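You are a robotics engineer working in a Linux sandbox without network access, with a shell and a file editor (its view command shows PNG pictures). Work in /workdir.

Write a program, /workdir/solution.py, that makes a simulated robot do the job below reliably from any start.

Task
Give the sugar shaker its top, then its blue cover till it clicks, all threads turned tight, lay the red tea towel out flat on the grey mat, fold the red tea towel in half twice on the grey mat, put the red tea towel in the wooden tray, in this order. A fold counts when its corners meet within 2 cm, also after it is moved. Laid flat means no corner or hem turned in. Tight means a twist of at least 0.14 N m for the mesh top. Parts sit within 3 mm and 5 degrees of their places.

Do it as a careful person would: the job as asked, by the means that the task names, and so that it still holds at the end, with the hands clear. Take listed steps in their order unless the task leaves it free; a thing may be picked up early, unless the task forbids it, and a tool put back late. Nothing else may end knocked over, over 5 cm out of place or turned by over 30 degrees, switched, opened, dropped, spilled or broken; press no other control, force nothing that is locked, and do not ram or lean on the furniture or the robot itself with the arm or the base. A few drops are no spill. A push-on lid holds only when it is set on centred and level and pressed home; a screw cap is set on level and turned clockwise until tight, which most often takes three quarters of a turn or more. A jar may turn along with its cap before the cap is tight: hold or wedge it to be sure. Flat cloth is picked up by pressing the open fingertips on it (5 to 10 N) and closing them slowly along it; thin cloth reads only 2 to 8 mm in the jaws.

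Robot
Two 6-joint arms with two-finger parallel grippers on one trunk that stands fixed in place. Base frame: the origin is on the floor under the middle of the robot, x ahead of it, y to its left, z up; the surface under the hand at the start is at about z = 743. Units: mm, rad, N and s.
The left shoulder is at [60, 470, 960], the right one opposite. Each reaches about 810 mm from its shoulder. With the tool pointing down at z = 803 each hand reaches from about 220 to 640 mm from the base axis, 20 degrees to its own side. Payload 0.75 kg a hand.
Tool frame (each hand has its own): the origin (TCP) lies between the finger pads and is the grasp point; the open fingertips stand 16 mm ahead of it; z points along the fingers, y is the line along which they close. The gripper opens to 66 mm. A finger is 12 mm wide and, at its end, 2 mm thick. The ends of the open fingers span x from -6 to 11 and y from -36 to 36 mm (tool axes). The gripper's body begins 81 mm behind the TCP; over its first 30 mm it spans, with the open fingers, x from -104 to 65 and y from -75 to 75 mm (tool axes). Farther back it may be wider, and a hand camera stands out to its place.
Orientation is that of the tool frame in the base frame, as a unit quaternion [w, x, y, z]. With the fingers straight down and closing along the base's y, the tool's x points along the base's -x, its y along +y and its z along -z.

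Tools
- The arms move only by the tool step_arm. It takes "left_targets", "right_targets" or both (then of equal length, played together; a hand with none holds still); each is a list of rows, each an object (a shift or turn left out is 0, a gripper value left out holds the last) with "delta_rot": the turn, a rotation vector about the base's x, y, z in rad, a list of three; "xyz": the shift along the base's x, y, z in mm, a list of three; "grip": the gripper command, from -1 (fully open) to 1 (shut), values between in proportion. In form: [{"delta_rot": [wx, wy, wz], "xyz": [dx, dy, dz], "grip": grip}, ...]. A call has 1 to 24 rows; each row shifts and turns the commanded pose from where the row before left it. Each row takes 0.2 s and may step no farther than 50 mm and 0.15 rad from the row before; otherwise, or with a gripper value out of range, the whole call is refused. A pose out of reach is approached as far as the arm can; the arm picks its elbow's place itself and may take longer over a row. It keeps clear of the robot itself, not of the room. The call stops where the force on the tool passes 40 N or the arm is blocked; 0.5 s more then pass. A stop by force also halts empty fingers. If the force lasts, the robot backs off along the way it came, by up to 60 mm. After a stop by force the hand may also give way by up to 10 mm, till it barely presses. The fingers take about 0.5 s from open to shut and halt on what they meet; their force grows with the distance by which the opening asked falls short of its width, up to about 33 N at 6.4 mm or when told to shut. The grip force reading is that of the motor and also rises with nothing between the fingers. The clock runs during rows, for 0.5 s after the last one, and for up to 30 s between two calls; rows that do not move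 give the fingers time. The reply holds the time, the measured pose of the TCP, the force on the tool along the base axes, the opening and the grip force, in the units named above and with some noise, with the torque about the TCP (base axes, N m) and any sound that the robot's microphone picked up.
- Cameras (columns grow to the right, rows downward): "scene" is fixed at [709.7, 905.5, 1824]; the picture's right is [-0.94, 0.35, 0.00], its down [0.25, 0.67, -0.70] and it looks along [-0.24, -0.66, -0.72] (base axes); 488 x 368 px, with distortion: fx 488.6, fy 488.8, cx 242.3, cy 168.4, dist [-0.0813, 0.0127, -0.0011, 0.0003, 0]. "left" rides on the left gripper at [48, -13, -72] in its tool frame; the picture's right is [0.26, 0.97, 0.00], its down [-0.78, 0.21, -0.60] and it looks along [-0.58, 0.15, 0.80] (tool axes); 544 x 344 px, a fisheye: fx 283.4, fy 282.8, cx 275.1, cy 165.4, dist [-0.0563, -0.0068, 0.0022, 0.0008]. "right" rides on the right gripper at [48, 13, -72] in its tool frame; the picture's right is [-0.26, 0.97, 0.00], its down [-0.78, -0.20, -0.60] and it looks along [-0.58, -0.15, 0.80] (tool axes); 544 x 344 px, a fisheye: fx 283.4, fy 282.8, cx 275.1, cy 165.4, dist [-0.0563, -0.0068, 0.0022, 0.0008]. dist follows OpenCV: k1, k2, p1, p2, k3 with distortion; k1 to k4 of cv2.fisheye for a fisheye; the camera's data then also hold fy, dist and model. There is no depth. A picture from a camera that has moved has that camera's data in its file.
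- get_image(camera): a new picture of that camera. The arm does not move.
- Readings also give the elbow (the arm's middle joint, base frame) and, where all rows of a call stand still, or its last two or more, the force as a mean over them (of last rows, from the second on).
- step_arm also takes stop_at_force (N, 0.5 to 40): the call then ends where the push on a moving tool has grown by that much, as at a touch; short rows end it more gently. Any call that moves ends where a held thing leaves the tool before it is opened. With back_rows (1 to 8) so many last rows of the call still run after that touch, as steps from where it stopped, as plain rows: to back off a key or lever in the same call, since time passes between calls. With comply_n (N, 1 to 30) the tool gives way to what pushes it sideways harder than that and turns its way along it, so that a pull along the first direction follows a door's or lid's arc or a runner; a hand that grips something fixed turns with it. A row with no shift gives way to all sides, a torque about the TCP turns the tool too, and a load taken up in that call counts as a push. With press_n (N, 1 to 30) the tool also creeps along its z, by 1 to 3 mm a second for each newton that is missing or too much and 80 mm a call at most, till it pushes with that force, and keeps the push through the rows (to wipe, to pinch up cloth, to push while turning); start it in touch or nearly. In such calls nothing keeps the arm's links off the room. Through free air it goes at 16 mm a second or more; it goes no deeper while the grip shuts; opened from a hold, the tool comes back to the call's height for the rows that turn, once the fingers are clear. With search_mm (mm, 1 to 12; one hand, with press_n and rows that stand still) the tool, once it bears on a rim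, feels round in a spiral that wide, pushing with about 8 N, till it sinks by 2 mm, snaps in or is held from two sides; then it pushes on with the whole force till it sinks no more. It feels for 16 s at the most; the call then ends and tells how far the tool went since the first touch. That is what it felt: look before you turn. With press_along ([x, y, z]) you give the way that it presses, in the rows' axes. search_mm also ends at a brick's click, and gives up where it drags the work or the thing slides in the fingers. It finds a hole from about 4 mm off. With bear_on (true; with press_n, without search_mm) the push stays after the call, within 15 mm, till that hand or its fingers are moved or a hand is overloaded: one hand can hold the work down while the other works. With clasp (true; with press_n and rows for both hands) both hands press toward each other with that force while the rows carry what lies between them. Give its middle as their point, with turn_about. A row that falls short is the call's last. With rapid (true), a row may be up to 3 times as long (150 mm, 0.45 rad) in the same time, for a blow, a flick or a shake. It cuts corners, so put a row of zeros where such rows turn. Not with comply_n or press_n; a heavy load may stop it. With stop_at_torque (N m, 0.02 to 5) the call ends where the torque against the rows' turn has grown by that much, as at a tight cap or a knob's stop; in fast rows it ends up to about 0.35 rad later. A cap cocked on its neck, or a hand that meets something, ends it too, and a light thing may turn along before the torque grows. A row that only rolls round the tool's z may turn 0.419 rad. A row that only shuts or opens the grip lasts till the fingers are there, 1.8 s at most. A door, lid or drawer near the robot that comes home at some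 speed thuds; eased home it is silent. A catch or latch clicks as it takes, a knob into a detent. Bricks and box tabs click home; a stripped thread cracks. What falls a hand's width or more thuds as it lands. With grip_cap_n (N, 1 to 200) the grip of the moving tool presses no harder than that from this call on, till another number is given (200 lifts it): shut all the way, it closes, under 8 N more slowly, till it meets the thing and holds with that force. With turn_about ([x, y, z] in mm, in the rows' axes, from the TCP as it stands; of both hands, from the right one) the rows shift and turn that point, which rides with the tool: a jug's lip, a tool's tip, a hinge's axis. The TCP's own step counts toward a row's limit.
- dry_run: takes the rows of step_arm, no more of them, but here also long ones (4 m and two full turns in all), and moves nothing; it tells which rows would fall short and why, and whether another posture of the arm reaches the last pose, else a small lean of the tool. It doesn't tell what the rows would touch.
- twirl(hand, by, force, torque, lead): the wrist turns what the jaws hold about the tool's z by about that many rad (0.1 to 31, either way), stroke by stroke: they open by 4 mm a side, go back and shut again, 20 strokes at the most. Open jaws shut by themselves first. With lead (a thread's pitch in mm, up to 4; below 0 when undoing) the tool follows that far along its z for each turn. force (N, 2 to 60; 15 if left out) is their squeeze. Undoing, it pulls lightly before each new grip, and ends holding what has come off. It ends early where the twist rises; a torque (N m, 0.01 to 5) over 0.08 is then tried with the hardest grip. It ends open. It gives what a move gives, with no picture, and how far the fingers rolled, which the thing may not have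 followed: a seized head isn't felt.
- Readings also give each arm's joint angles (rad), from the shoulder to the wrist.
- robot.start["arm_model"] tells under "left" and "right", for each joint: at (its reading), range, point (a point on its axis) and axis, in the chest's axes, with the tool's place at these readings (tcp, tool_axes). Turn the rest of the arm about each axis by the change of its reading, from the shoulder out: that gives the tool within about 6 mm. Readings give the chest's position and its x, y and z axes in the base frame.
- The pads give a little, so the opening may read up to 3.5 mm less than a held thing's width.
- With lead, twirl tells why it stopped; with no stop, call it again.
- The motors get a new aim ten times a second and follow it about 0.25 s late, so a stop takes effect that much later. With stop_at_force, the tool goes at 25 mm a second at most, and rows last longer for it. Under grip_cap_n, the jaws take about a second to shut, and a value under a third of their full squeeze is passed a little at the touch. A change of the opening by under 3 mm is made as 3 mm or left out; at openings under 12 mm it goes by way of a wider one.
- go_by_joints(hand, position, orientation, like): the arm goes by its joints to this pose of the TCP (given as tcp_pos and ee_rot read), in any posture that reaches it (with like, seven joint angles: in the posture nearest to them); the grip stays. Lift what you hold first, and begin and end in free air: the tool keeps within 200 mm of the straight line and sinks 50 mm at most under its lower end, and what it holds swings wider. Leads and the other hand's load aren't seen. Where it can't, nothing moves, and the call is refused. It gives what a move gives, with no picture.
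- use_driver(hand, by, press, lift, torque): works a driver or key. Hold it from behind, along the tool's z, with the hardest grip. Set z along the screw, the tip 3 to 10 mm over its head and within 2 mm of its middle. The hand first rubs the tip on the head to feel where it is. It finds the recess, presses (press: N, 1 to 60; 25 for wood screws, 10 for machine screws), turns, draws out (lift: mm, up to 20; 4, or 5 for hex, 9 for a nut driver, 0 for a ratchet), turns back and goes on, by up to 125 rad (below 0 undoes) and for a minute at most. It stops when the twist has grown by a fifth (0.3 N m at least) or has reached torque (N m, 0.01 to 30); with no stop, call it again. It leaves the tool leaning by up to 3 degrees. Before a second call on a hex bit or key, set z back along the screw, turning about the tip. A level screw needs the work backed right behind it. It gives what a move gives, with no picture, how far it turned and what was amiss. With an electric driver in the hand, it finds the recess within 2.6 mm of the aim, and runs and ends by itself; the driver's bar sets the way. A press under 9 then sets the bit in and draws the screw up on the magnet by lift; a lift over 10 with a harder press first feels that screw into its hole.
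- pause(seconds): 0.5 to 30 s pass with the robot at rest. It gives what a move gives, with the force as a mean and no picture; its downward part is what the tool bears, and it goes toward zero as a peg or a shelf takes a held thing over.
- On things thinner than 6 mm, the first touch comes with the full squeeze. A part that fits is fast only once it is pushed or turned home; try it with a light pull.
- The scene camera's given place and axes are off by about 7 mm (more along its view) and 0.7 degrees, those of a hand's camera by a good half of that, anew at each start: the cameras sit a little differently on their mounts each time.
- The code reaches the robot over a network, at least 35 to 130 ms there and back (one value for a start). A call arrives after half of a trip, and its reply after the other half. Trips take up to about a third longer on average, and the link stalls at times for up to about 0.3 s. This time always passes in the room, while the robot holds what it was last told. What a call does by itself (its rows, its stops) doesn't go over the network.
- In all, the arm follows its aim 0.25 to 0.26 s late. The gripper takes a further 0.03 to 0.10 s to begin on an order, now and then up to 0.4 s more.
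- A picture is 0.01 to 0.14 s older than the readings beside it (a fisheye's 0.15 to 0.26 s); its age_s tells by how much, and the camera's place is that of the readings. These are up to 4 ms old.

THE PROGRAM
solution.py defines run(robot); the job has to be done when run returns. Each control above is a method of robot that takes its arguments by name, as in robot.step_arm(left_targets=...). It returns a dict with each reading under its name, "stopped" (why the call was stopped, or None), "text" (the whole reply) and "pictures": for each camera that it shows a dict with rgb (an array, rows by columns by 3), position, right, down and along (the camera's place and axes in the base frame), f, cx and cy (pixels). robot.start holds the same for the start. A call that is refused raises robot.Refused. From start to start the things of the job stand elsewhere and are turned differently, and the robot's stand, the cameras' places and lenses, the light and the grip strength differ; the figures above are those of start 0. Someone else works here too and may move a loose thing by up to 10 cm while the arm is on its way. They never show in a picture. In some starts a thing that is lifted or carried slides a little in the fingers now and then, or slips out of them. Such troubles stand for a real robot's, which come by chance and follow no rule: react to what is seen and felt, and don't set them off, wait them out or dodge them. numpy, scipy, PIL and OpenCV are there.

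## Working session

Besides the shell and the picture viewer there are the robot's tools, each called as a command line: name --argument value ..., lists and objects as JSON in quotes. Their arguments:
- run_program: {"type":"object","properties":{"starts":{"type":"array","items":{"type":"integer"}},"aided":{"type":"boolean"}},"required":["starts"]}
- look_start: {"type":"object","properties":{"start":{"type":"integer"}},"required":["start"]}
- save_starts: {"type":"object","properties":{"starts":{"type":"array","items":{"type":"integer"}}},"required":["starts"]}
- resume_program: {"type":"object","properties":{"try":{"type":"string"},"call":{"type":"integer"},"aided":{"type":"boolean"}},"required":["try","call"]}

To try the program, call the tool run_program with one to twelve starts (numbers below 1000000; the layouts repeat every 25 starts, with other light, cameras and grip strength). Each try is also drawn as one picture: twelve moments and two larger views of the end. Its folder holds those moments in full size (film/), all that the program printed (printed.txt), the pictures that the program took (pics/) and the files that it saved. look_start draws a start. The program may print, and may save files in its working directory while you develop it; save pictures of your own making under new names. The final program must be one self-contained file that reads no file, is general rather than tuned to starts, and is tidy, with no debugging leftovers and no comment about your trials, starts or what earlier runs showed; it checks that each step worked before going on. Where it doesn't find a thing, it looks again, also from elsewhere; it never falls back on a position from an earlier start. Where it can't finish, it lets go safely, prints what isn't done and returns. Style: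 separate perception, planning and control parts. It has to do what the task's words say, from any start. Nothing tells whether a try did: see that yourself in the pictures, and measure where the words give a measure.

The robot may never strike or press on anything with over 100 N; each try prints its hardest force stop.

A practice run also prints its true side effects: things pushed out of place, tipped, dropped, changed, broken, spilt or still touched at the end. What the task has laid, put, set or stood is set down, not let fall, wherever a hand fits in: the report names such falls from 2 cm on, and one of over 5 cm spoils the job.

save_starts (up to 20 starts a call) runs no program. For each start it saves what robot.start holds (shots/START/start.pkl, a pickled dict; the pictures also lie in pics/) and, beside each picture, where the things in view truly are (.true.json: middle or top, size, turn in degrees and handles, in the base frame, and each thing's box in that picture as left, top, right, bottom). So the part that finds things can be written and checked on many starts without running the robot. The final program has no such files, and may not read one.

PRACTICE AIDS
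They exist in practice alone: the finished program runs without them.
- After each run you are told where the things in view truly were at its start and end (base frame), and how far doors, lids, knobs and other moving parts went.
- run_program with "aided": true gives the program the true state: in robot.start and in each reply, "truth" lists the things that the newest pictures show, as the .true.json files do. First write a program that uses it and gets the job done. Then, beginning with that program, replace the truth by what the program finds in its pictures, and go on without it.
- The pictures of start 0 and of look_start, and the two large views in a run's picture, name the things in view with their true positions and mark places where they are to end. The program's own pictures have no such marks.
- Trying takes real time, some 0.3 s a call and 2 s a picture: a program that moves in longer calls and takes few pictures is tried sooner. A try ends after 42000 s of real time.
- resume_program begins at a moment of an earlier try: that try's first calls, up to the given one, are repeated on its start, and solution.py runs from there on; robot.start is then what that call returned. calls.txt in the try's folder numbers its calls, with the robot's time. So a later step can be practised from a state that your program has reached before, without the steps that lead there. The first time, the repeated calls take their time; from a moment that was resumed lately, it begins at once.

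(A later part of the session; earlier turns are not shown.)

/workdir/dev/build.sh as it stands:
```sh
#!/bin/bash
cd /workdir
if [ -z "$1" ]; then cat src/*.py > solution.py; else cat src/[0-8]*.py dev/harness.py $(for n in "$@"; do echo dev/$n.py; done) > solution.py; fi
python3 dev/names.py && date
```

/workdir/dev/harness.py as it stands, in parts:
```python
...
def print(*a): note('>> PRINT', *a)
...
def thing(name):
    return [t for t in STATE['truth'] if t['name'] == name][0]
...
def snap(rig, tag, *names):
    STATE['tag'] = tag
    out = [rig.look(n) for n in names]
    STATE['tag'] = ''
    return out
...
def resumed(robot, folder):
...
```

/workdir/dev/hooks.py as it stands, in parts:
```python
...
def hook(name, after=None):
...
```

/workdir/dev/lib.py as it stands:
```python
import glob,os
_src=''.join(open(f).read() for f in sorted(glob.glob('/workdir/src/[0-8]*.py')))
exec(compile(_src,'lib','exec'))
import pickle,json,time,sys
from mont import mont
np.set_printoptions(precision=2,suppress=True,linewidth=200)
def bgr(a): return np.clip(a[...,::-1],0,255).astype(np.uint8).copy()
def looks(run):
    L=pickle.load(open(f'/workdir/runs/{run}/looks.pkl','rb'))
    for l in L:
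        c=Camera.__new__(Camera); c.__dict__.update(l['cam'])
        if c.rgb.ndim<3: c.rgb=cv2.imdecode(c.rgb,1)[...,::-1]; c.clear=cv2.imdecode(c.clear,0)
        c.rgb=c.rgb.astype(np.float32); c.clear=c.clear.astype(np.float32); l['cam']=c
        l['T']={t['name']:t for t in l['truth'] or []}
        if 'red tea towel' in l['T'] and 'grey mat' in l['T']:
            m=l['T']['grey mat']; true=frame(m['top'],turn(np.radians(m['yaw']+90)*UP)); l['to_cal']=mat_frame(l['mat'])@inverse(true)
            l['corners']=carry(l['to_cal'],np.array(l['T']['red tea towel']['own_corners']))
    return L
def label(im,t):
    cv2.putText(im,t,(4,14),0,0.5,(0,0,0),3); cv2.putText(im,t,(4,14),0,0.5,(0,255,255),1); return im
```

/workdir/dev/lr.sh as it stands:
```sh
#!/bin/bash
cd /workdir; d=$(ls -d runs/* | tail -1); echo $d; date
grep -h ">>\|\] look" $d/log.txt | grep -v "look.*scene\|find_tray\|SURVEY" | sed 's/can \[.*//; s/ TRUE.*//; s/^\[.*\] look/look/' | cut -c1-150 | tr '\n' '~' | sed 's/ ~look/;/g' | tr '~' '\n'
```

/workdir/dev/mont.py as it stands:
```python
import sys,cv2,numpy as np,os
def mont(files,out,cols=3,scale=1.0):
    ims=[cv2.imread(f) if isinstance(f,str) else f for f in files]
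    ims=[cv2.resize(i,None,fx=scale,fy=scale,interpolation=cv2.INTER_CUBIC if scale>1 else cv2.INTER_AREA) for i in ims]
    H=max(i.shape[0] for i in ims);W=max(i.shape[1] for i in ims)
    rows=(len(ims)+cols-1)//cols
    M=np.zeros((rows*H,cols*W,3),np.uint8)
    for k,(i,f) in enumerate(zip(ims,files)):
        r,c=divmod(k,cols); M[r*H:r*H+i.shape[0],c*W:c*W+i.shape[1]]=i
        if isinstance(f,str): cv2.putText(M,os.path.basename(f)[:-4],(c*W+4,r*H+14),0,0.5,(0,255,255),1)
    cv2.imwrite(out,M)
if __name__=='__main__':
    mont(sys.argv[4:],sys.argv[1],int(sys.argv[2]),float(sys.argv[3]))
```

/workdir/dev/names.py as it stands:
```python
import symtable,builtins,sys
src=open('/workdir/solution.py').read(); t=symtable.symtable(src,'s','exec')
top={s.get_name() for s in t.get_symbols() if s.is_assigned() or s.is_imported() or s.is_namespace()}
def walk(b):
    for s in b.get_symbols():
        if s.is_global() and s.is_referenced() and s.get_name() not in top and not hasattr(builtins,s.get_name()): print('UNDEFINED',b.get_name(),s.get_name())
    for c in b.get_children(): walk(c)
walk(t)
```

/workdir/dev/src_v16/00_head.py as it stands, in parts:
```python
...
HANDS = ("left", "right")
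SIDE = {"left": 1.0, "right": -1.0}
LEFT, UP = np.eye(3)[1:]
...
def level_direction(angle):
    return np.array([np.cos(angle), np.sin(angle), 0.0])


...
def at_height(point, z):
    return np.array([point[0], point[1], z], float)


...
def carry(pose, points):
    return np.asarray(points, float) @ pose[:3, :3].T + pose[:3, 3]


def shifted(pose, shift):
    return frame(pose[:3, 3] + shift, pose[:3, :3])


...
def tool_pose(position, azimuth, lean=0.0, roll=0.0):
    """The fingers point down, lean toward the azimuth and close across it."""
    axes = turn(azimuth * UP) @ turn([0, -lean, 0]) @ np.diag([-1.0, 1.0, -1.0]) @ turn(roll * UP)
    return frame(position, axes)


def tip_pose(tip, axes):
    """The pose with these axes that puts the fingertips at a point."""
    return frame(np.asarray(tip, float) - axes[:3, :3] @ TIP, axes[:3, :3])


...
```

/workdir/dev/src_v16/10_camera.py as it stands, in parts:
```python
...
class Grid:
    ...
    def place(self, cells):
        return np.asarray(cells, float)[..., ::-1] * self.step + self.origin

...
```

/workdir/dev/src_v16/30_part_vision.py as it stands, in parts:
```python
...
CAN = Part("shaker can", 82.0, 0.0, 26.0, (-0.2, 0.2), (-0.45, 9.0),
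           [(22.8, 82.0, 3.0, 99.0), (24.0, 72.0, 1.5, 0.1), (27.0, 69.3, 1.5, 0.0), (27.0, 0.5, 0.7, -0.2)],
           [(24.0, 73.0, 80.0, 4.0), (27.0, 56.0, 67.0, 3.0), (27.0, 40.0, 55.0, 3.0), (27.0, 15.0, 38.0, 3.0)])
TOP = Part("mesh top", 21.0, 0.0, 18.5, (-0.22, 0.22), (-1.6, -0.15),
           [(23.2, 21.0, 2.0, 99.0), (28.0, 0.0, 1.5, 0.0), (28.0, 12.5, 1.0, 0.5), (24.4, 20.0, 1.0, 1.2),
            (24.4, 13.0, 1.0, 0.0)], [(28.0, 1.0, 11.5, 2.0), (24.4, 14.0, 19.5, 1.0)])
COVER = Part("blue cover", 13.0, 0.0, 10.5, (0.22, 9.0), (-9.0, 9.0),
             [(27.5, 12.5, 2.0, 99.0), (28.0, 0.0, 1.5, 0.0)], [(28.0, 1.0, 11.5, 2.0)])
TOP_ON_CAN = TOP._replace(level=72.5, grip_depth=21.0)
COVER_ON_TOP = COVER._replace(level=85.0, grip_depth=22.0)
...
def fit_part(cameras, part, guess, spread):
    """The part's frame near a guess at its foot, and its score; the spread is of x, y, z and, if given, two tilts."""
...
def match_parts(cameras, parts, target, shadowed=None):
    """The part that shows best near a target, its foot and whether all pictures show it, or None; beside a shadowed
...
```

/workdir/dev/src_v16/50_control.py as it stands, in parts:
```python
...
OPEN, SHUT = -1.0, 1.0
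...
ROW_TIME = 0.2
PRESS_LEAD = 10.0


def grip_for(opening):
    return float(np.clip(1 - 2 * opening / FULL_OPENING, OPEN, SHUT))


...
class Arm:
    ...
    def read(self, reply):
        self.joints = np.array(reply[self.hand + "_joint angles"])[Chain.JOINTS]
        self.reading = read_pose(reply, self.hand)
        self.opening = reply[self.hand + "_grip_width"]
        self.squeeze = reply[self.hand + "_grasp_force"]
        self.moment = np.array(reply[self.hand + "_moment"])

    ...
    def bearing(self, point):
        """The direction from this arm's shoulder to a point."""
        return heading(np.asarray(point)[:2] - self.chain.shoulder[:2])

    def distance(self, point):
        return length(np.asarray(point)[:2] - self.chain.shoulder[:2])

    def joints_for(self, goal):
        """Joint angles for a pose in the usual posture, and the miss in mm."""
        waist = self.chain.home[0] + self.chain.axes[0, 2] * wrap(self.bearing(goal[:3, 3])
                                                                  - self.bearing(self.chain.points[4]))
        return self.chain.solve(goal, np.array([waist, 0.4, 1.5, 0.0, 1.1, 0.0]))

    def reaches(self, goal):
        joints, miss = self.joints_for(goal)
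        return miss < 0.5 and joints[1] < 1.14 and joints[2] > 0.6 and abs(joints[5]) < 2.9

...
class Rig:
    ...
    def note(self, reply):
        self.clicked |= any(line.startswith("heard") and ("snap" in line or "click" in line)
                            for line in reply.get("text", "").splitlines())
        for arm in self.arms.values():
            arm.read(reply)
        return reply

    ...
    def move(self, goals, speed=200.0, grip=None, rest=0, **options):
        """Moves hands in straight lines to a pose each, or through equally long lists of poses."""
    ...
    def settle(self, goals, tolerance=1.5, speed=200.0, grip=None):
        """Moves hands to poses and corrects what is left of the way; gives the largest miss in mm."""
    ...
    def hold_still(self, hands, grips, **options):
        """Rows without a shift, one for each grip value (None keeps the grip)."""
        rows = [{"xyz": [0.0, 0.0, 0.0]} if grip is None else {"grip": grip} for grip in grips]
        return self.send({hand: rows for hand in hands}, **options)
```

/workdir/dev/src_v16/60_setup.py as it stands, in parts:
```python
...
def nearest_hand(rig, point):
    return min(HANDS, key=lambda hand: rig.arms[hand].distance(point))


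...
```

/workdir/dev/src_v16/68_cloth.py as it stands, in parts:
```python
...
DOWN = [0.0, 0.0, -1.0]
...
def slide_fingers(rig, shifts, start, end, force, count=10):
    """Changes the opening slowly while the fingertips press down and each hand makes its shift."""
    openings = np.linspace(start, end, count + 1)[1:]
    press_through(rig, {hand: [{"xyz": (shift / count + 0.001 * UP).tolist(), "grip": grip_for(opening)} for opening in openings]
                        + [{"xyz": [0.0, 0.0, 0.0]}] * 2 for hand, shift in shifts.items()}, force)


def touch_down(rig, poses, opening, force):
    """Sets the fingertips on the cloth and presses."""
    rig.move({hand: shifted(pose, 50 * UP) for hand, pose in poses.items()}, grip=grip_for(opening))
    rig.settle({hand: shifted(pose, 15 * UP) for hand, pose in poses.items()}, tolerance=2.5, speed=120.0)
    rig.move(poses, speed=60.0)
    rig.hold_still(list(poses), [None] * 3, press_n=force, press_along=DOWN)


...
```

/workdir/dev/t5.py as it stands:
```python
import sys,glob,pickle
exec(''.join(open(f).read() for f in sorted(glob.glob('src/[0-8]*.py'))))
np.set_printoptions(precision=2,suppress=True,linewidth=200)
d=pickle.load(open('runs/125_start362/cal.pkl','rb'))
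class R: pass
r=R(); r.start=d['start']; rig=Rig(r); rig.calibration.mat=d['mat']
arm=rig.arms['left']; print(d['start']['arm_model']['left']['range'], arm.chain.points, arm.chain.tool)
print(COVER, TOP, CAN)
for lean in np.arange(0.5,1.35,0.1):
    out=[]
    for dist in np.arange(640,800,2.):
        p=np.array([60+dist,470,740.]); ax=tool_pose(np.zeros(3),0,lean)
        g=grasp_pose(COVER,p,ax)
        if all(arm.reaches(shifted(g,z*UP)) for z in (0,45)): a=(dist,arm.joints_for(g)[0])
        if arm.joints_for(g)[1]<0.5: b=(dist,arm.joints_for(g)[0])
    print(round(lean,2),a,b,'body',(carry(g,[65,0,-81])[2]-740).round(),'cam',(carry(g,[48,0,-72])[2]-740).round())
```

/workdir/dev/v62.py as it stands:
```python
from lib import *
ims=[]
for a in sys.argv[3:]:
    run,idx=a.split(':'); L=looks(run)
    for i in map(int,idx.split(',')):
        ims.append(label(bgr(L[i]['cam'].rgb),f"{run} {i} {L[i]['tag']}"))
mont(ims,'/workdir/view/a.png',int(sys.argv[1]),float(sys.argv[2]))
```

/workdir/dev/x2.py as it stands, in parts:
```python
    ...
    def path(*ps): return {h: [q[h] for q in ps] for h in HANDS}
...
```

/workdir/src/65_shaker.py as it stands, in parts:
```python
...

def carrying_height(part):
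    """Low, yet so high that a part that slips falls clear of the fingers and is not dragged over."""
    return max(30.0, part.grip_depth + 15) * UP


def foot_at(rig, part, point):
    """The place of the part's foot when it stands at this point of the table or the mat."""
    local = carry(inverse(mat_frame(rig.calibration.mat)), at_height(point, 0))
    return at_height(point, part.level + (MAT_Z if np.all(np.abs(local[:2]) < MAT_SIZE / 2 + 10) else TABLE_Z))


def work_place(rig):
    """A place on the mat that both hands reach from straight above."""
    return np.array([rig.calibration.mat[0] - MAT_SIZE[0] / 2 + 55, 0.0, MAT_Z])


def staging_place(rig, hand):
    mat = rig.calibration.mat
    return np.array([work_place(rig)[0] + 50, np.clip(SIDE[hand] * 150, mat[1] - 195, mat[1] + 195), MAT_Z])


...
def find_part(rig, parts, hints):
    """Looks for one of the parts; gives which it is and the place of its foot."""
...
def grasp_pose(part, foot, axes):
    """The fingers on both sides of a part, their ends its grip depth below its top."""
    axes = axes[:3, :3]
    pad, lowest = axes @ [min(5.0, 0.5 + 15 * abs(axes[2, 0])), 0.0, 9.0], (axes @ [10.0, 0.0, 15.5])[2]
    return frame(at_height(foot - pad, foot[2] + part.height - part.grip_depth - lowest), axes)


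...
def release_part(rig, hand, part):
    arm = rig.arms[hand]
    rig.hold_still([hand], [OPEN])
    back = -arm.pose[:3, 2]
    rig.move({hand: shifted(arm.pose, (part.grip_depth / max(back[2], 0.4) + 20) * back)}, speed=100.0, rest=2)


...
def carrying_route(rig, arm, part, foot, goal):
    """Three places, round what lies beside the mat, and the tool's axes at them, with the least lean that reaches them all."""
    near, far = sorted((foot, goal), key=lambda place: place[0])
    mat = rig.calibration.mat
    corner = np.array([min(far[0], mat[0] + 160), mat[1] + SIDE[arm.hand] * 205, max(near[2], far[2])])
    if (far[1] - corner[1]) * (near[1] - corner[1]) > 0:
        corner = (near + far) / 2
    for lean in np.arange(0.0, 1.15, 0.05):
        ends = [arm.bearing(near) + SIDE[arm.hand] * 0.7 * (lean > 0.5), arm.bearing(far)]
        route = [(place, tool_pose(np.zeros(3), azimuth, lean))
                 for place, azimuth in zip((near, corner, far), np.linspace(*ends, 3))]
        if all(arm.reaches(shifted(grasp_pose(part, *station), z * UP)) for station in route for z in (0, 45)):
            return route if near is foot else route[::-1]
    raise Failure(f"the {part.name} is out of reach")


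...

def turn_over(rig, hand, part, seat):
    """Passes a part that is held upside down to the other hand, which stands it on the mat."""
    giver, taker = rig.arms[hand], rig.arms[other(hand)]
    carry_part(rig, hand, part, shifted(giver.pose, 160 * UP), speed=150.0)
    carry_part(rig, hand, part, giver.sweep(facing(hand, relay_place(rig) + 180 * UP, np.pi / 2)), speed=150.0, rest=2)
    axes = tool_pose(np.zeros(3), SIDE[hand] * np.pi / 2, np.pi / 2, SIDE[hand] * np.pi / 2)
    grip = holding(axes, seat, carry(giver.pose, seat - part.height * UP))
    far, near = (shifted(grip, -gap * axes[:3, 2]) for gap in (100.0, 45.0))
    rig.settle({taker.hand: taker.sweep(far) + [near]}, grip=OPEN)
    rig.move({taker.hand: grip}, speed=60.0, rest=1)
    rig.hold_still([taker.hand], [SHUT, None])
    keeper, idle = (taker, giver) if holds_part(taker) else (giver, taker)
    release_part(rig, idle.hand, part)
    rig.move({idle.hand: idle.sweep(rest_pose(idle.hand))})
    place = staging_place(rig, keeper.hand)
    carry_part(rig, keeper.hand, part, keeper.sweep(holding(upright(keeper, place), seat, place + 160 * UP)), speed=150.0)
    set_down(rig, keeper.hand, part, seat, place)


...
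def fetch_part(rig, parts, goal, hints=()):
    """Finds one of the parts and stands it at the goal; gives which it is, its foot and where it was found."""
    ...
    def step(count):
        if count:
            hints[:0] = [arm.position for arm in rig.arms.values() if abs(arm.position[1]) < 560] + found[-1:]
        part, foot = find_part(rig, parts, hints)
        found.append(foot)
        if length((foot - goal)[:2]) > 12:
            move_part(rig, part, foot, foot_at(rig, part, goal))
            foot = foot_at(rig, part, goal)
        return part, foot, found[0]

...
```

```bash
cd /workdir/dev && python3 v62.py 2 1.3 125_start362:186,187,188,185 && cat > t6.py <<'E'
from lib import *
L=looks('125_start362')
m=match_parts([L[186]['cam'],L[187]['cam']],[COVER_ON_TOP,TOP_ON_CAN,CAN],np.array([323,0,743.])); print(m[0].name,m[0].level,m[1:])
print(carry(L[188]['to_cal'],L[188]['T']['mesh top']['centre']))
for sp in ((4,4,1.5),(8,8,3)): print(fit_part([L[188]['cam']],TOP_ON_CAN,at_height(m[1],743+72.5),sp))
E
python3 t6.py
```

```text
mesh top 72.5 (array([325.7,  -4.5, 816.1]), np.True_)
[325.58  -3.64 825.  ]
(array([[  1. ,   0. ,   0. , 325. ],
       [  0. ,   1. ,   0. ,  -4.5],
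       [  0. ,   0. ,   1. , 814.2],
       [  0. ,   0. ,   0. ,   1. ]]), np.float64(0.37758265010908665))
(array([[  1. ,   0. ,   0. , 327.9],
       [  0. ,   1. ,   0. ,  -3.8],
       [  0. ,   0. ,   1. , 810.5],
       [  0. ,   0. ,   0. ,   1. ]]), np.float64(0.37374857775168907))
```

View /workdir/view/a.png

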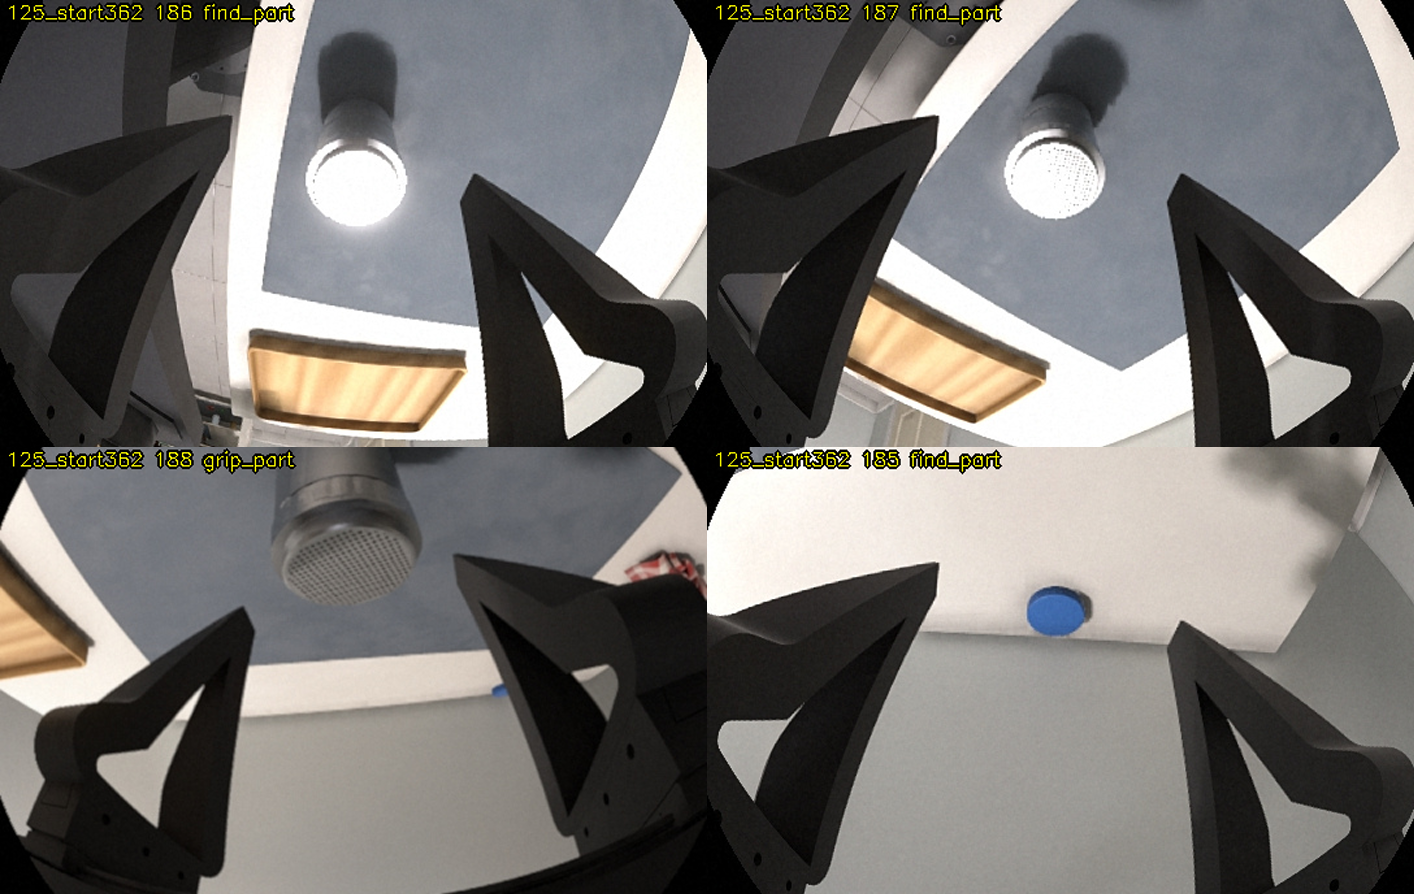

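```bash
cd /workdir && awk -F'[][ ]' '$2>=132 && $2<=152' runs/125_start362/log.txt | sed 's/| towel own.*//' | cut -c1-170; grep -n "cal" runs/125_start362/log.txt | head -3; cat dev/s6.py | head -30; grep -n "def slide_fingers\|def touch_down" src/*.py
```

```text
[132 200s]    . step_arm  [4] 1.1s r p[331.7, -1.0, 872.6] F[0.9, 0.5, -4.0] M[0.22, -0.1, -0.01] w65.4 g0.1 
[133 200s] look 22 right screw_on_top can [324, -6, 784] y-159 t0 | top [324, -6, 825] y120 t0 | cover [736, 317, 746] y-56 t0 
[133 200s] >> < screw_on_top 
[134 202s]    . step_arm  [2, 2] 1.1s l p[329.0, 148.9, 948.6] F[1.4, -1.7, -1.4] M[0.05, 0.0, 0.04] w65.7 g0.1 r p[332.7, 0.6, 921.4] F[0.3, 0.5, -4.0] M[0.19, -0.05, -0
[135 204s]    . step_arm  [5] 1.3s r p[333.1, 1.7, 945.7] F[-7.5, -11.7, -1.9] M[0.15, -0.16, -0.06] w65.4 g0.0 
[136 208s]    . step_arm  [18, 18] 3.0s l p[342.7, 595.7, 1026.6] F[-5.2, -2.5, -3.7] M[0.05, -0.15, 0.03] w65.7 g0.0 r p[334.1, -594.8, 998.9] F[-5.1, 2.3, -1.8] M[-0.04
[137 209s]    . pause {'seconds': 0.5} [] 0.9s l p[343.1, 597.1, 1026.6] F[-4.5, -1.8, -2.9] M[0.01, -0.2, -0.03] w65.7 g0.0 r p[334.4, -596.9, 999.4] F[-5.8, 3.5, -1.2] 
[138 209s] look 23 scene search_targets can [324, -6, 784] y-159 t0 | top [324, -6, 825] y120 t0 | cover [736, 317, 746] y-56 t0 
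[139 212s]    . step_arm  [11] 2.0s l p[575.1, 399.9, 948.5] F[-7.6, 0.8, -0.5] M[0.06, 0.15, -0.02] w65.7 g0.1 
[140 212s] look 24 left find_part can [324, -6, 784] y-159 t0 | top [324, -6, 825] y120 t0 | cover [736, 317, 746] y-56 t0 
[141 214s]    . step_arm  [7] 1.5s l p[554.6, 310.4, 957.6] F[-7.2, 3.0, -3.0] M[-0.04, -0.13, 0.01] w65.7 g0.1 
[142 214s] look 25 left find_part can [324, -6, 784] y-159 t0 | top [324, -6, 825] y120 t0 | cover [736, 317, 746] y-56 t0 
[143 217s]    . step_arm  [5] 1.4s l p[682.1, 330.4, 823.6] F[-8.1, 1.1, 1.6] M[0.03, 0.16, 0.0] w65.7 g0.0 
[144 219s]    . step_arm  [6] 1.5s l p[723.7, 327.0, 782.2] F[-5.0, 2.0, 2.6] M[0.09, 0.17, -0.06] w65.7 g0.0 
[145 219s] look 26 left grip_part can [324, -6, 784] y-159 t0 | top [324, -6, 825] y120 t0 | cover [804, 362, 746] y-56 t0 
[145 219s] >> < move_part FAILED the blue cover is not where it was
[145 219s] >> PRINT Setback: the blue cover is not where it was
[146 220s]    . step_arm  [3] 1.0s l p[688.5, 334.8, 828.6] F[10.7, -2.5, -2.1] M[0.09, 0.17, -0.02] w65.7 g0.0 
[147 221s]    . step_arm  [2, 2] 0.8s l p[690.6, 335.6, 898.1] F[0.7, -0.3, -3.2] M[0.04, -0.14, 0.0] w65.7 g0.0 r p[334.7, -597.6, 996.7] F[-2.8, 2.6, -0.6] M[-0.05, -0.
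[148 224s]    . step_arm  [9] 1.9s l p[594.1, 381.4, 948.9] F[-3.4, 0.6, -2.8] M[-0.06, -0.18, -0.01] w65.7 g0.0 
[149 224s] look 27 left find_part can [324, -6, 784] y-159 t0 | top [324, -6, 825] y120 t0 | cover [804, 362, 746] y-56 t0 
[150 226s]    . step_arm  [7] 1.4s l p[582.7, 329.7, 941.6] F[-10.4, 3.7, -2.2] M[-0.06, -0.17, -0.04] w65.7 g0.0 
[151 226s] look 28 left find_part can [324, -6, 784] y-159 t0 | top [324, -6, 825] y120 t0 | cover [804, 362, 746] y-56 t0 
[151 226s] >> < move_part FAILED the blue cover is out of reach
[151 226s] >> PRINT Setback: the blue cover is out of reach
[152 229s]    . step_arm  [8] 2.0s l p[539.1, 353.1, 938.0] F[10.5, -3.6, 0.7] M[-0.04, -0.05, 0.01] w65.7 g0.1 
10:[24 24s] cal [444.4  42.8   0. ] [  4.3   2.   -3.5 -25.2   2.2  18. ] [ 13.8   4.5  -9.4 -22.5  -9.6   6.7] [ 2.3 -0.9  2.8] [  1.4   6.8 -10.2]
LIMIT = 900
for _n in ('move_part', 'turn_over', 'screw_on_top', 'click_on_cover', 'assemble_shaker'): hook(_n)
hook('lies_overturned', lambda r, cam, part, *a: f"{r} {thing(part.name)['tilt']}")
_set_on = set_on
DONE = set()
def set_on(rig, hand, part, foot, base, base_foot, roll=0.0):
    if part.name not in DONE:
        DONE.add(part.name)
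        turn_over(rig, hand, part, grip_part(rig, hand, part, foot, upright(rig.arms[hand], foot), roll)[0])
        raise Failure('flipped on purpose')
    return _set_on(rig, hand, part, foot, base, base_foot, roll)
def experiment(robot):
    rig = Rig(robot); calibrate(rig); save_cal(rig)
    assemble_shaker(rig); retire(rig, HANDS)
src/68_cloth.py:48:def slide_fingers(rig, shifts, start, end, force, count=10):
src/68_cloth.py:55:def touch_down(rig, poses, opening, force):
```

```bash
cd /workdir && cat > dev/d1.py <<'E'
LIMIT = 900
def experiment(robot):
    rig = resumed(robot, '125_start362'); arm = rig.arms['left']; hand = 'left'
    part, foot = find_part(rig, [COVER], [np.array([800., 360, 740])])
    note('>> foot', foot, arm.distance(foot))
    out, axes = level_direction(arm.bearing(foot)), tool_pose(np.zeros(3), arm.bearing(foot), 1.03)
    pose = tip_pose(foot + part.height * UP - 0 * out, axes)
    rig.move({hand: shifted(pose, 50 * UP)}, grip=grip_for(14.0))
    for h in (15, 8, 3):
        rig.settle({hand: shifted(pose, h * UP)}, speed=80.0, tolerance=2.5); note('>>', h, arm.tip - foot, arm.joints.round(3).tolist()); snap(rig, 'h', hand)
    r = robot.dry_run(left_targets=[{'xyz': (5 * out).tolist()}] * 10); note('>>', r['text'])
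    rig.hold_still([hand], [None] * 3, press_n=4.0, press_along=DOWN); note('>> pressed', arm.tip - foot, arm.joints.round(3).tolist()); snap(rig, 'p', hand)
    slide_fingers(rig, {hand: -70 * out}, 14.0, 14.0, 4.0); note('>> slid', arm.tip - foot, arm.joints.round(3).tolist()); snap(rig, 's', hand)
    rig.move({hand: shifted(arm.pose, 50 * UP)}); snap(rig, 'u', hand)
E
dev/build.sh hooks hooks2 d1
```

```text
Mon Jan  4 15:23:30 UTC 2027
```

resume_program --try "125_start362" --call 147 --aided true

```text
start 362: the program ran to its end; ended at 253 s after 29 calls; force stops 0; side effects: none; picture: runs/126_start362/film.png
truly, at the start (base frame, mm): shaker can middle [699.0, -238.0, 781.0], turned -120.0 degrees; mesh top middle [630.0, -412.0, 750.0], turned -67.0 degrees; blue cover middle [736.0, 317.0, 746.0], turned -56.0 degrees; red tea towel middle [428.0, 441.0, 762.0], its own corners [[390.0, 416.0, 742.0], [424.0, 328.0, 741.0], [496.0, 342.0, 770.0], [512.0, 543.0, 741.0]], 26% lying open; grey mat top [443.0, 40.0, 743.0], turned -90.0 degrees; linen tray top [407.0, -376.0, 745.0], turned -85.0 degrees; wooden tray middle [407.0, -376.0, 752.0], turned -85.0 degrees; tea towel middle [68.0, 1048.0, 913.0], its own corners [[-46.0, 881.0, 911.0], [-41.0, 883.0, 913.0], [-43.0, 890.0, 914.0], [-42.0, 894.0, 916.0]], 26% lying open
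truly, at the end (base frame, mm): shaker can middle [324.0, -6.0, 784.0], turned -159.0 degrees; mesh top middle [324.0, -6.0, 825.0], turned 120.0 degrees; blue cover middle [804.0, 362.0, 746.0], turned -56.0 degrees; red tea towel middle [428.0, 441.0, 762.0], its own corners [[390.0, 416.0, 742.0], [424.0, 328.0, 741.0], [496.0, 342.0, 770.0], [512.0, 543.0, 741.0]], 26% lying open; grey mat top [443.0, 40.0, 743.0], turned -90.0 degrees; linen tray top [407.0, -376.0, 745.0], turned -85.0 degrees; wooden tray middle [407.0, -376.0, 752.0], turned -85.0 degrees
```

```bash
cd /workdir && dev/lr.sh | sed 's/can \[.*| cover/cover/' | cut -c1-260
```

```text
runs/126_start362
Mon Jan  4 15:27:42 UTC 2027
look 0 left find_part; 1 left find_part 
[5 227s] >> foot [804.8 366.5 740. ] 752.0560218494364
[10 235s] >> 15 [ 1.4 -2.1 30.4] [0.136, 1.194, 0.833, 0.04, 0.08, -0.033]
look 2 left h 
[13 238s] >> 8 [-0.   0.2 21.6] [0.134, 1.208, 0.834, -0.002, 0.068, 0.01]
look 3 left h 
[18 243s] >> 3 [ 0.6  0.2 18.8] [0.134, 1.218, 0.824, -0.021, 0.068, 0.028]
look 4 left h 
[20 243s] >> left hand would fall short: row 2, 3, 4, 5, 6, 7, 8, 9, 10 (row 2: joint 2 at its end (1 is at the shoulder); short by 4.0 mm and 0.0 rad
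[21 245s] >> pressed [ 0.9  0.2 19.3] [0.134, 1.218, 0.822, -0.019, 0.068, 0.026]
look 5 left p 
[24 249s] >> slid [-60.6   7.    6.6] [0.134, 1.035, 1.304, 0.003, -0.264, 0.009]
look 6 left s; 7 left u 
```

```bash
cd /workdir && python3 - <<'E'
import sys; sys.path.insert(0,'dev'); from ed import sub
sub('src/50_control.py','''    def reaches(self, goal):
        joints, miss = self.joints_for(goal)
        return miss < 0.5 and joints[1] < 1.14 and''','''    def reaches(self, goal, lowest_shoulder=1.14):
        joints, miss = self.joints_for(goal)
        return miss < 0.5 and joints[1] < lowest_shoulder and''')
f='src/65_shaker.py'
sub(f,'''def carrying_height(part):''','''FARTHEST_GRASP = 724.0
STRETCHED_SHOULDER = 1.19


def carrying_height(part):''')
sub(f,'''    for lean in np.arange(0.0, 1.15, 0.05):
        ends =''','''    for shoulder, lean in itertools.product((USUAL_SHOULDER, STRETCHED_SHOULDER), np.arange(0.0, 1.0, 0.05)):
        ends =''')
sub(f,'z * UP)) for station in route for z in (0, 45)):','z * UP), shoulder) for station in route for z in (0, 45)):')
sub(f,'STRETCHED_SHOULDER = 1.19\n','')
sub('src/50_control.py','PRESS_LEAD = 10.0\n','PRESS_LEAD = 10.0\n\n# How far the shoulder joint may be bent down, in rad.\nUSUAL_SHOULDER, STRETCHED_SHOULDER = 1.14, 1.19\n')
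sub('src/50_control.py','lowest_shoulder=1.14','lowest_shoulder=USUAL_SHOULDER')
sub(f,'''def turn_over(rig''','''def draw_nearer(rig, arm, part, foot):
    """Slides a low part that is too far away for a grasp toward the robot, under the fingertips; gives the goal."""
    outward, axes = level_direction(arm.bearing(foot)), tool_pose(np.zeros(3), arm.bearing(foot), 1.03)
    poses = [tip_pose(foot + part.height * UP - short * outward, axes) for short in np.arange(4.0, 23.0, 2.0)]
    pose = next((pose for pose in poses if arm.reaches(pose, STRETCHED_SHOULDER)), poses[-1])
    shift = (FARTHEST_GRASP - 45 - arm.distance(foot)) * outward
    touch_down(rig, {arm.hand: pose}, 14.0, 4.0)
    slide_fingers(rig, {arm.hand: shift}, 14.0, 14.0, 4.0)
    rig.move({arm.hand: shifted(arm.pose, 50 * UP)}, speed=80.0)
    return foot + shift


def turn_over(rig''')
sub(f,'''        found.append(foot)
''','''        arm = rig.arms[nearest_hand(rig, foot)]
        if part in (TOP, COVER) and arm.distance(foot) > FARTHEST_GRASP:
            part, foot = find_part(rig, parts, [draw_nearer(rig, arm, part, foot)])
        found.append(foot)
''')
E
cat > dev/d1.py <<'E'
LIMIT = 900
for _n in ('move_part', 'touch_down', 'slide_fingers', 'draw_nearer'): hook(_n, lambda r, rig, *a: (snap(rig, 'x', 'left'), str(rig.arms['left'].tip) + str(rig.arms['left'].joints.round(3).tolist()) + str(thing('blue cover')['centre']))[1])
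def experiment(robot):
    rig = resumed(robot, '125_start362'); arm = rig.arms['left']; hand = 'left'
    fetch_part(rig, [COVER], staging_place(rig, 'left'), [np.array([800., 360, 740])])
E
cat >> dev/t5.py <<'E'
for part in (CAN,TOP,COVER,COVER_ON_TOP):
  for hand in HANDS:
    arm=rig.arms[hand]
    for b in (0,0.2,0.4):
      for dist in np.arange(800,640,-4.):
        foot=at_height(arm.chain.shoulder+dist*level_direction(-SIDE[hand]*b),740+part.level)
        try: r=carrying_route(rig,arm,part,foot,foot_at(rig,part,work_place(rig) if part.height>50 or part.level else staging_place(rig,hand))); print(part.name,part.level,hand,b,dist,np.arccos(-r[0][1][2,2]).round(2)); break
        except Failure: pass
E
python3 dev/t5.py | tail -24; dev/build.sh hooks hooks2 d1
```

```text
shaker can 0.0 left 0 752.0 0.95
shaker can 0.0 left 0.2 752.0 0.95
shaker can 0.0 left 0.4 752.0 0.95
shaker can 0.0 right 0 752.0 0.95
shaker can 0.0 right 0.2 752.0 0.95
shaker can 0.0 right 0.4 752.0 0.95
mesh top 0.0 left 0 732.0 0.95
mesh top 0.0 left 0.2 732.0 0.95
mesh top 0.0 left 0.4 732.0 0.95
mesh top 0.0 right 0 732.0 0.95
mesh top 0.0 right 0.2 732.0 0.95
mesh top 0.0 right 0.4 732.0 0.95
blue cover 0.0 left 0 732.0 0.95
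blue cover 0.0 left 0.2 732.0 0.95
blue cover 0.0 left 0.4 732.0 0.95
blue cover 0.0 right 0 732.0 0.95
blue cover 0.0 right 0.2 732.0 0.95
blue cover 0.0 right 0.4 732.0 0.95
blue cover 85.0 left 0 756.0 0.95
blue cover 85.0 left 0.2 756.0 0.95
blue cover 85.0 left 0.4 756.0 0.95
blue cover 85.0 right 0 756.0 0.95
blue cover 85.0 right 0.2 756.0 0.95
blue cover 85.0 right 0.4 756.0 0.95
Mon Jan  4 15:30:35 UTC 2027
```

resume_program --try "125_start362" --call 147 --aided true

```text
start 362: the program ran to its end; ended at 378 s after 127 calls; force stops 0; side effects: none; picture: runs/127_start362/film.png
truly, at the start (base frame, mm): shaker can middle [699.0, -238.0, 781.0], turned -120.0 degrees; mesh top middle [630.0, -412.0, 750.0], turned -67.0 degrees; blue cover middle [736.0, 317.0, 746.0], turned -56.0 degrees; red tea towel middle [428.0, 441.0, 762.0], its own corners [[390.0, 416.0, 742.0], [424.0, 328.0, 741.0], [496.0, 342.0, 770.0], [512.0, 543.0, 741.0]], 26% lying open; grey mat top [443.0, 40.0, 743.0], turned -90.0 degrees; linen tray top [407.0, -376.0, 745.0], turned -85.0 degrees; wooden tray middle [407.0, -376.0, 752.0], turned -85.0 degrees; tea towel middle [68.0, 1048.0, 913.0], its own corners [[-46.0, 881.0, 911.0], [-41.0, 883.0, 913.0], [-43.0, 890.0, 914.0], [-42.0, 894.0, 916.0]], 26% lying open
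truly, at the end (base frame, mm): shaker can middle [324.0, -6.0, 784.0], turned -159.0 degrees; mesh top middle [324.0, -6.0, 825.0], turned 120.0 degrees; blue cover middle [803.0, 362.0, 746.0], turned -56.0 degrees; red tea towel middle [428.0, 441.0, 762.0], its own corners [[390.0, 416.0, 742.0], [424.0, 328.0, 741.0], [496.0, 342.0, 770.0], [512.0, 543.0, 741.0]], 26% lying open; grey mat top [443.0, 40.0, 743.0], turned -90.0 degrees; linen tray top [407.0, -376.0, 745.0], turned -85.0 degrees; wooden tray middle [407.0, -376.0, 752.0], turned -85.0 degrees
EXC Failure(Failure('the blue cover is out of reach'))
```

```bash
cd /workdir && dev/lr.sh | sed 's/can \[.*| cover/cover/' | cut -c1-260
```

```text
runs/127_start362
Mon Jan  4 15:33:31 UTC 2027
look 0 left find_part; 1 left find_part; 2 left x 
[13 237s] >> < touch_down [799.7 366.  759.1][0.136, 1.189, 0.897, 0.066, 0.005, -0.058][804.0, 362.0, 746.0]
look 3 left x 
[16 242s] >> < slide_fingers [732.4 374.7 747.6][0.136, 1.004, 1.381, 0.017, -0.319, -0.003][804.0, 362.0, 746.0]
look 4 left x 
[19 244s] >> < draw_nearer [726.3 371.8 795. ][0.14, 0.869, 1.445, -0.019, -0.22, 0.024][804.0, 362.0, 746.0]
look 5 left find_part; 6 left find_part; 7 left find_part; 8 left find_part 
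[28 255s] >> < move_part FAILED the blue cover is out of reach
[28 255s] >> PRINT Setback: the blue cover is out of reach
look 9 left find_part; 10 left find_part; 11 left x 
[38 268s] >> < touch_down [797.3 368.1 759.3][0.133, 1.178, 0.916, 0.059, 0.002, -0.049][804.0, 362.0, 746.0]
look 12 left x 
[41 273s] >> < slide_fingers [733.6 376.8 747.1][0.131, 1.007, 1.374, 0.007, -0.307, 0.014][804.0, 362.0, 746.0]
look 13 left x 
[44 276s] >> < draw_nearer [727.6 377.9 791.5][0.131, 0.878, 1.436, 0.002, -0.211, 0.012][804.0, 362.0, 746.0]
look 14 left find_part; 15 left find_part; 16 left find_part; 17 left find_part 
[53 286s] >> < move_part FAILED the blue cover is out of reach
[53 286s] >> PRINT Setback: the blue cover is out of reach
look 18 left find_part; 19 left find_part; 20 left x 
[65 302s] >> < touch_down [796.  366.4 758.9][0.136, 1.173, 0.932, -0.007, -0.017, 0.017][804.0, 362.0, 746.0]
look 21 left x 
[68 306s] >> < slide_fingers [732.3 373.9 747.3][0.136, 1.004, 1.379, 0.005, -0.314, 0.014][804.0, 362.0, 746.0]
look 22 left x 
[71 309s] >> < draw_nearer [724.9 374.5 792.7][0.136, 0.869, 1.447, 0.0, -0.211, 0.007][804.0, 362.0, 746.0]
look 23 left find_part; 24 left find_part; 25 left find_part; 26 left find_part 
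[80 320s] >> < move_part FAILED the blue cover is out of reach
[80 320s] >> PRINT Setback: the blue cover is out of reach
look 27 left find_part; 28 left find_part; 29 left x 
[90 333s] >> < touch_down [798.  367.9 758.9][0.133, 1.182, 0.913, 0.021, -0.002, -0.01][804.0, 362.0, 746.0]
look 30 left x 
[93 338s] >> < slide_fingers [732.5 377.1 746.9][0.131, 1.004, 1.379, -0.002, -0.309, 0.017][803.0, 362.0, 746.0]
look 31 left x 
[96 340s] >> < draw_nearer [726.8 381.1 794.4][0.126, 0.867, 1.445, -0.005, -0.209, 0.012][803.0, 362.0, 746.0]
look 32 left find_part; 33 left find_part; 34 left find_part; 35 left find_part 
[105 352s] >> < move_part FAILED the blue cover is out of reach
[105 352s] >> PRINT Setback: the blue cover is out of reach
look 36 left find_part; 37 left find_part; 38 left x 
[116 366s] >> < touch_down [798.  367.8 758.9][0.133, 1.182, 0.909, 0.037, 0.007, -0.026][803.0, 362.0, 746.0]
look 39 left x 
[119 368s] >> < slide_fingers [797.7 368.  758.6][0.133, 1.18, 0.92, 0.035, -0.014, -0.031][803.0, 362.0, 746.0]
look 40 left x 
[122 371s] >> < draw_nearer [795.  368.1 808. ][0.133, 1.059, 0.972, 0.091, 0.08, -0.087][803.0, 362.0, 746.0]
look 41 left find_part; 42 left find_part 
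[127 378s] >> < move_part FAILED the blue cover is out of reach
[127 378s] >> PRINT Setback: the blue cover is out of reach
```

```bash
cd /workdir && awk -F'[][ ]' '$2>=5 && $2<=20 || $2>=112 && $2<=119' runs/127_start362/log.txt | sed 's/can \[.*//' | cut -c1-330; cd dev; python3 v62.py 2 1.3 127_start362:2,3; ls ../runs/127_start362/film
```

```text
[5 227s] look 1 left find_part 
[6 230s]    . step_arm  [7] 1.7s l p[780.0, 372.8, 807.9] F[-11.0, 0.3, 3.9] M[0.07, 0.1, -0.03] w14.1 g0.0 
[7 231s]    . step_arm  [4] 1.1s l p[787.9, 373.4, 780.3] F[-6.9, -0.4, 3.8] M[0.05, 0.17, -0.05] w14.1 g0.0 
[8 232s]    . step_arm  [3] 1.0s l p[784.6, 373.8, 774.5] F[12.4, 0.1, -6.4] M[-0.04, 0.0, 0.03] w14.1 g0.0 
[9 234s]    . step_arm  [3] 1.3s l p[783.1, 372.9, 778.3] F[14.2, -1.5, -5.7] M[0.01, 0.17, 0.03] w14.1 g0.0 
[10 235s]    . step_arm  [2] 0.9s l p[785.1, 371.1, 769.8] F[-11.0, 0.5, 4.2] M[0.06, 0.18, -0.03] w14.1 g0.1 
[11 236s]    . step_arm {'press_n': 4.0, 'press_along': [0.0, 0.0, -1.0]} [3] 1.7s l p[788.3, 370.8, 769.5] F[-10.5, -0.2, 6.5] M[0.01, 0.18, -0.06] w14.1 g0.0 
[12 237s]    . pause {'seconds': 0.5} [] 1.3s l p[788.4, 370.8, 769.5] F[-7.3, 0.1, 5.5] M[0.0, 0.16, -0.02] w14.1 g0.0 r p[334.5, -597.5, 996.6] F[-3.1, 2.6, -0.2] M[-0.01, -0.07, 0.04] w65.4 g0.1 
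[13 237s] look 2 left x 
[13 237s] >> < touch_down [799.7 366.  759.1][0.136, 1.189, 0.897, 0.066, 0.005, -0.058][804.0, 362.0, 746.0]
[14 240s]    . step_arm {'press_n': 4.0, 'press_along': [0.0, 0.0, -1.0]} [12] 3.0s l p[720.9, 380.9, 757.7] F[13.5, -1.9, 6.9] M[0.05, 1.1, 0.09] w14.1 g0.0 
[15 242s]    . pause {'seconds': 0.5} [] 0.8s l p[720.9, 380.9, 757.7] F[13.9, -1.1, 7.1] M[0.04, 1.13, 0.05] w14.1 g0.1 r p[334.5, -597.6, 996.5] F[-2.5, 1.9, -0.1] M[-0.03, -0.05, 0.0] w65.4 g0.0 
[16 242s] look 3 left x 
[16 242s] >> < slide_fingers [732.4 374.7 747.6][0.136, 1.004, 1.381, 0.017, -0.319, -0.003][804.0, 362.0, 746.0]
[17 243s]    . step_arm  [4] 1.1s l p[715.2, 377.7, 805.6] F[9.1, -1.4, -5.3] M[-0.08, -0.17, 0.03] w14.1 g0.1 
[18 244s]    . pause {'seconds': 0.5} [] 0.7s l p[715.0, 377.5, 805.4] F[8.4, -2.1, -5.6] M[-0.05, -0.15, 0.03] w14.1 g0.2 r p[334.5, -597.6, 996.5] F[-2.9, 1.3, -1.3] M[-0.02, -0.05, -0.01] w65.4 g0.1 
[19 244s] look 4 left x 
[19 244s] >> < draw_nearer [726.3 371.8 795. ][0.14, 0.869, 1.445, -0.019, -0.22, 0.024][804.0, 362.0, 746.0]
[20 246s]    . step_arm  [3] 0.9s l p[715.4, 377.9, 888.1] F[0.0, 0.9, -3.7] M[-0.02, -0.16, -0.01] w14.1 g0.0 
[112 363s]    . step_arm  [3] 0.8s l p[785.4, 373.0, 779.7] F[-7.4, 0.6, 3.4] M[0.03, -0.11, -0.07] w14.1 g0.0 
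[113 364s]    . step_arm  [2] 0.9s l p[785.4, 372.5, 769.4] F[-8.3, 0.2, 5.2] M[0.02, 0.16, -0.05] w14.1 g0.1 
[114 365s]    . step_arm {'press_n': 4.0, 'press_along': [0.0, 0.0, -1.0]} [3] 1.5s l p[786.8, 372.5, 769.3] F[-9.8, 1.2, 7.8] M[0.04, 0.16, 0.03] w14.1 g0.0 
[115 366s]    . pause {'seconds': 0.5} [] 1.4s l p[786.8, 372.5, 769.3] F[-10.2, 0.9, 7.0] M[0.04, 0.13, -0.01] w14.1 g0.0 r p[334.6, -597.7, 996.6] F[-3.0, 2.1, -0.6] M[0.0, -0.07, 0.01] w65.4 g0.1 
[116 366s] look 38 left x 
[116 366s] >> < touch_down [798.  367.8 758.9][0.133, 1.182, 0.909, 0.037, 0.007, -0.026][803.0, 362.0, 746.0]
[117 367s]    . step_arm {'press_n': 4.0, 'press_along': [0.0, 0.0, -1.0]} [12] 1.2s l p[786.4, 372.8, 768.9] F[10.8, -1.5, 4.6] M[-0.01, 0.05, -0.03] w14.1 g0.1 left hand out of reach, approached as far as the arm can: row 1 (row 1: the arm can't take that pose from this posture; short by 4.0 mm and 0.0 rad) 
[118 368s]    . pause {'seconds': 0.5} [] 1.3s l p[786.4, 372.8, 768.9] F[10.8, -0.6, 6.0] M[0.03, 0.09, -0.02] w14.1 g0.0 r p[334.6, -597.7, 996.6] F[-2.6, 2.0, -0.7] M[0.04, -0.02, -0.03] w65.4 g0.1 
[119 368s] look 39 left x 
[119 368s] >> < slide_fingers [797.7 368.  758.6][0.133, 1.18, 0.92, 0.035, -0.014, -0.031][803.0, 362.0, 746.0]
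00_220s.png
01_232s.png
02_246s.png
03_261s.png
04_274s.png
05_290s.png
06_290s.png
07_305s.png
08_323s.png
09_340s.png
10_360s.png
11_378s.png
```

View /workdir/view/a.png

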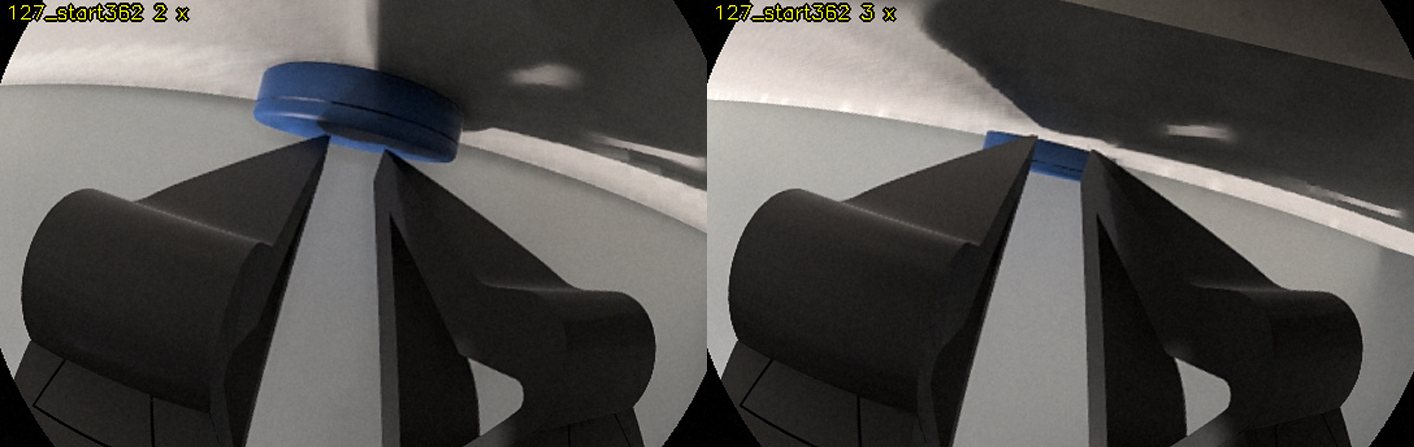

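```bash
cd /workdir && python3 - <<'E'
import sys,re; sys.path.insert(0,'dev'); from ed import sub
f='src/65_shaker.py'
s=open(f).read()
a=s.index('def draw_nearer'); b=s.index('def turn_over')
s=s[:a]+'''def draw_nearer(rig, arm, part, foot):
    """Nips a part that is too far away for a proper grasp short of its middle and slides it nearer; gives the place."""
    outward, axes = level_direction(arm.bearing(foot)), tool_pose(np.zeros(3), arm.bearing(foot), 0.97)
    poses = [grasp_pose(part, foot + UP - short * outward, axes) for short in np.arange(0.0, 27.0)]
    pose = next((pose for pose in poses if arm.reaches(pose, STRETCHED_SHOULDER + 0.02)), poses[-1])
    shift = (FARTHEST_GRASP - 45 - arm.distance(foot)) * outward
    rig.move({arm.hand: shifted(pose, 50 * UP - 20 * outward)}, grip=OPEN)
    rig.settle({arm.hand: shifted(pose, 6 * UP - 20 * outward)}, tolerance=2.5, speed=100.0)
    rig.settle({arm.hand: pose}, tolerance=2.0, speed=50.0)
    rig.hold_still([arm.hand], [grip_for(opening) for opening in np.linspace(58.0, 42.0, 5)] + [None])
    rig.move({arm.hand: shifted(arm.pose, shift + 4 * UP)}, speed=50.0)
    release_part(rig, arm.hand, part)
    return foot + shift


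'''+s[b:]
s=s.replace("if part in (TOP, COVER) and arm.distance(foot) > FARTHEST_GRASP:","if arm.distance(foot) > FARTHEST_GRASP + (part.level + part.height) / 4:").replace("FARTHEST_GRASP = 724.0","FARTHEST_GRASP = 724.0")
open(f,'w').write(s)
E
sed -i "s/'touch_down', 'slide_fingers'/'release_part'/" dev/d1.py; dev/build.sh hooks hooks2 d1
```

```text
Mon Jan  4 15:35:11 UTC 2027
```

resume_program --try "125_start362" --call 147 --aided true

```text
start 362: the program ran to its end; ended at 360 s after 100 calls; force stops 0; side effects: none; picture: runs/128_start362/film.png
truly, at the start (base frame, mm): shaker can middle [699.0, -238.0, 781.0], turned -120.0 degrees; mesh top middle [630.0, -412.0, 750.0], turned -67.0 degrees; blue cover middle [736.0, 317.0, 746.0], turned -56.0 degrees; red tea towel middle [428.0, 441.0, 762.0], its own corners [[390.0, 416.0, 742.0], [424.0, 328.0, 741.0], [496.0, 342.0, 770.0], [512.0, 543.0, 741.0]], 26% lying open; grey mat top [443.0, 40.0, 743.0], turned -90.0 degrees; linen tray top [407.0, -376.0, 745.0], turned -85.0 degrees; wooden tray middle [407.0, -376.0, 752.0], turned -85.0 degrees; tea towel middle [68.0, 1048.0, 913.0], its own corners [[-46.0, 881.0, 911.0], [-41.0, 883.0, 913.0], [-43.0, 890.0, 914.0], [-42.0, 894.0, 916.0]], 26% lying open
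truly, at the end (base frame, mm): shaker can middle [324.0, -6.0, 784.0], turned -159.0 degrees; mesh top middle [324.0, -6.0, 825.0], turned 120.0 degrees; blue cover middle [820.0, 361.0, 746.0], turned -56.0 degrees; red tea towel middle [428.0, 441.0, 762.0], its own corners [[390.0, 416.0, 742.0], [424.0, 328.0, 741.0], [496.0, 342.0, 770.0], [512.0, 543.0, 741.0]], 26% lying open; grey mat top [443.0, 40.0, 743.0], turned -90.0 degrees; linen tray top [407.0, -376.0, 745.0], turned -85.0 degrees; wooden tray middle [407.0, -376.0, 752.0], turned -85.0 degrees
EXC Failure(Failure('the blue cover is out of reach'))
```

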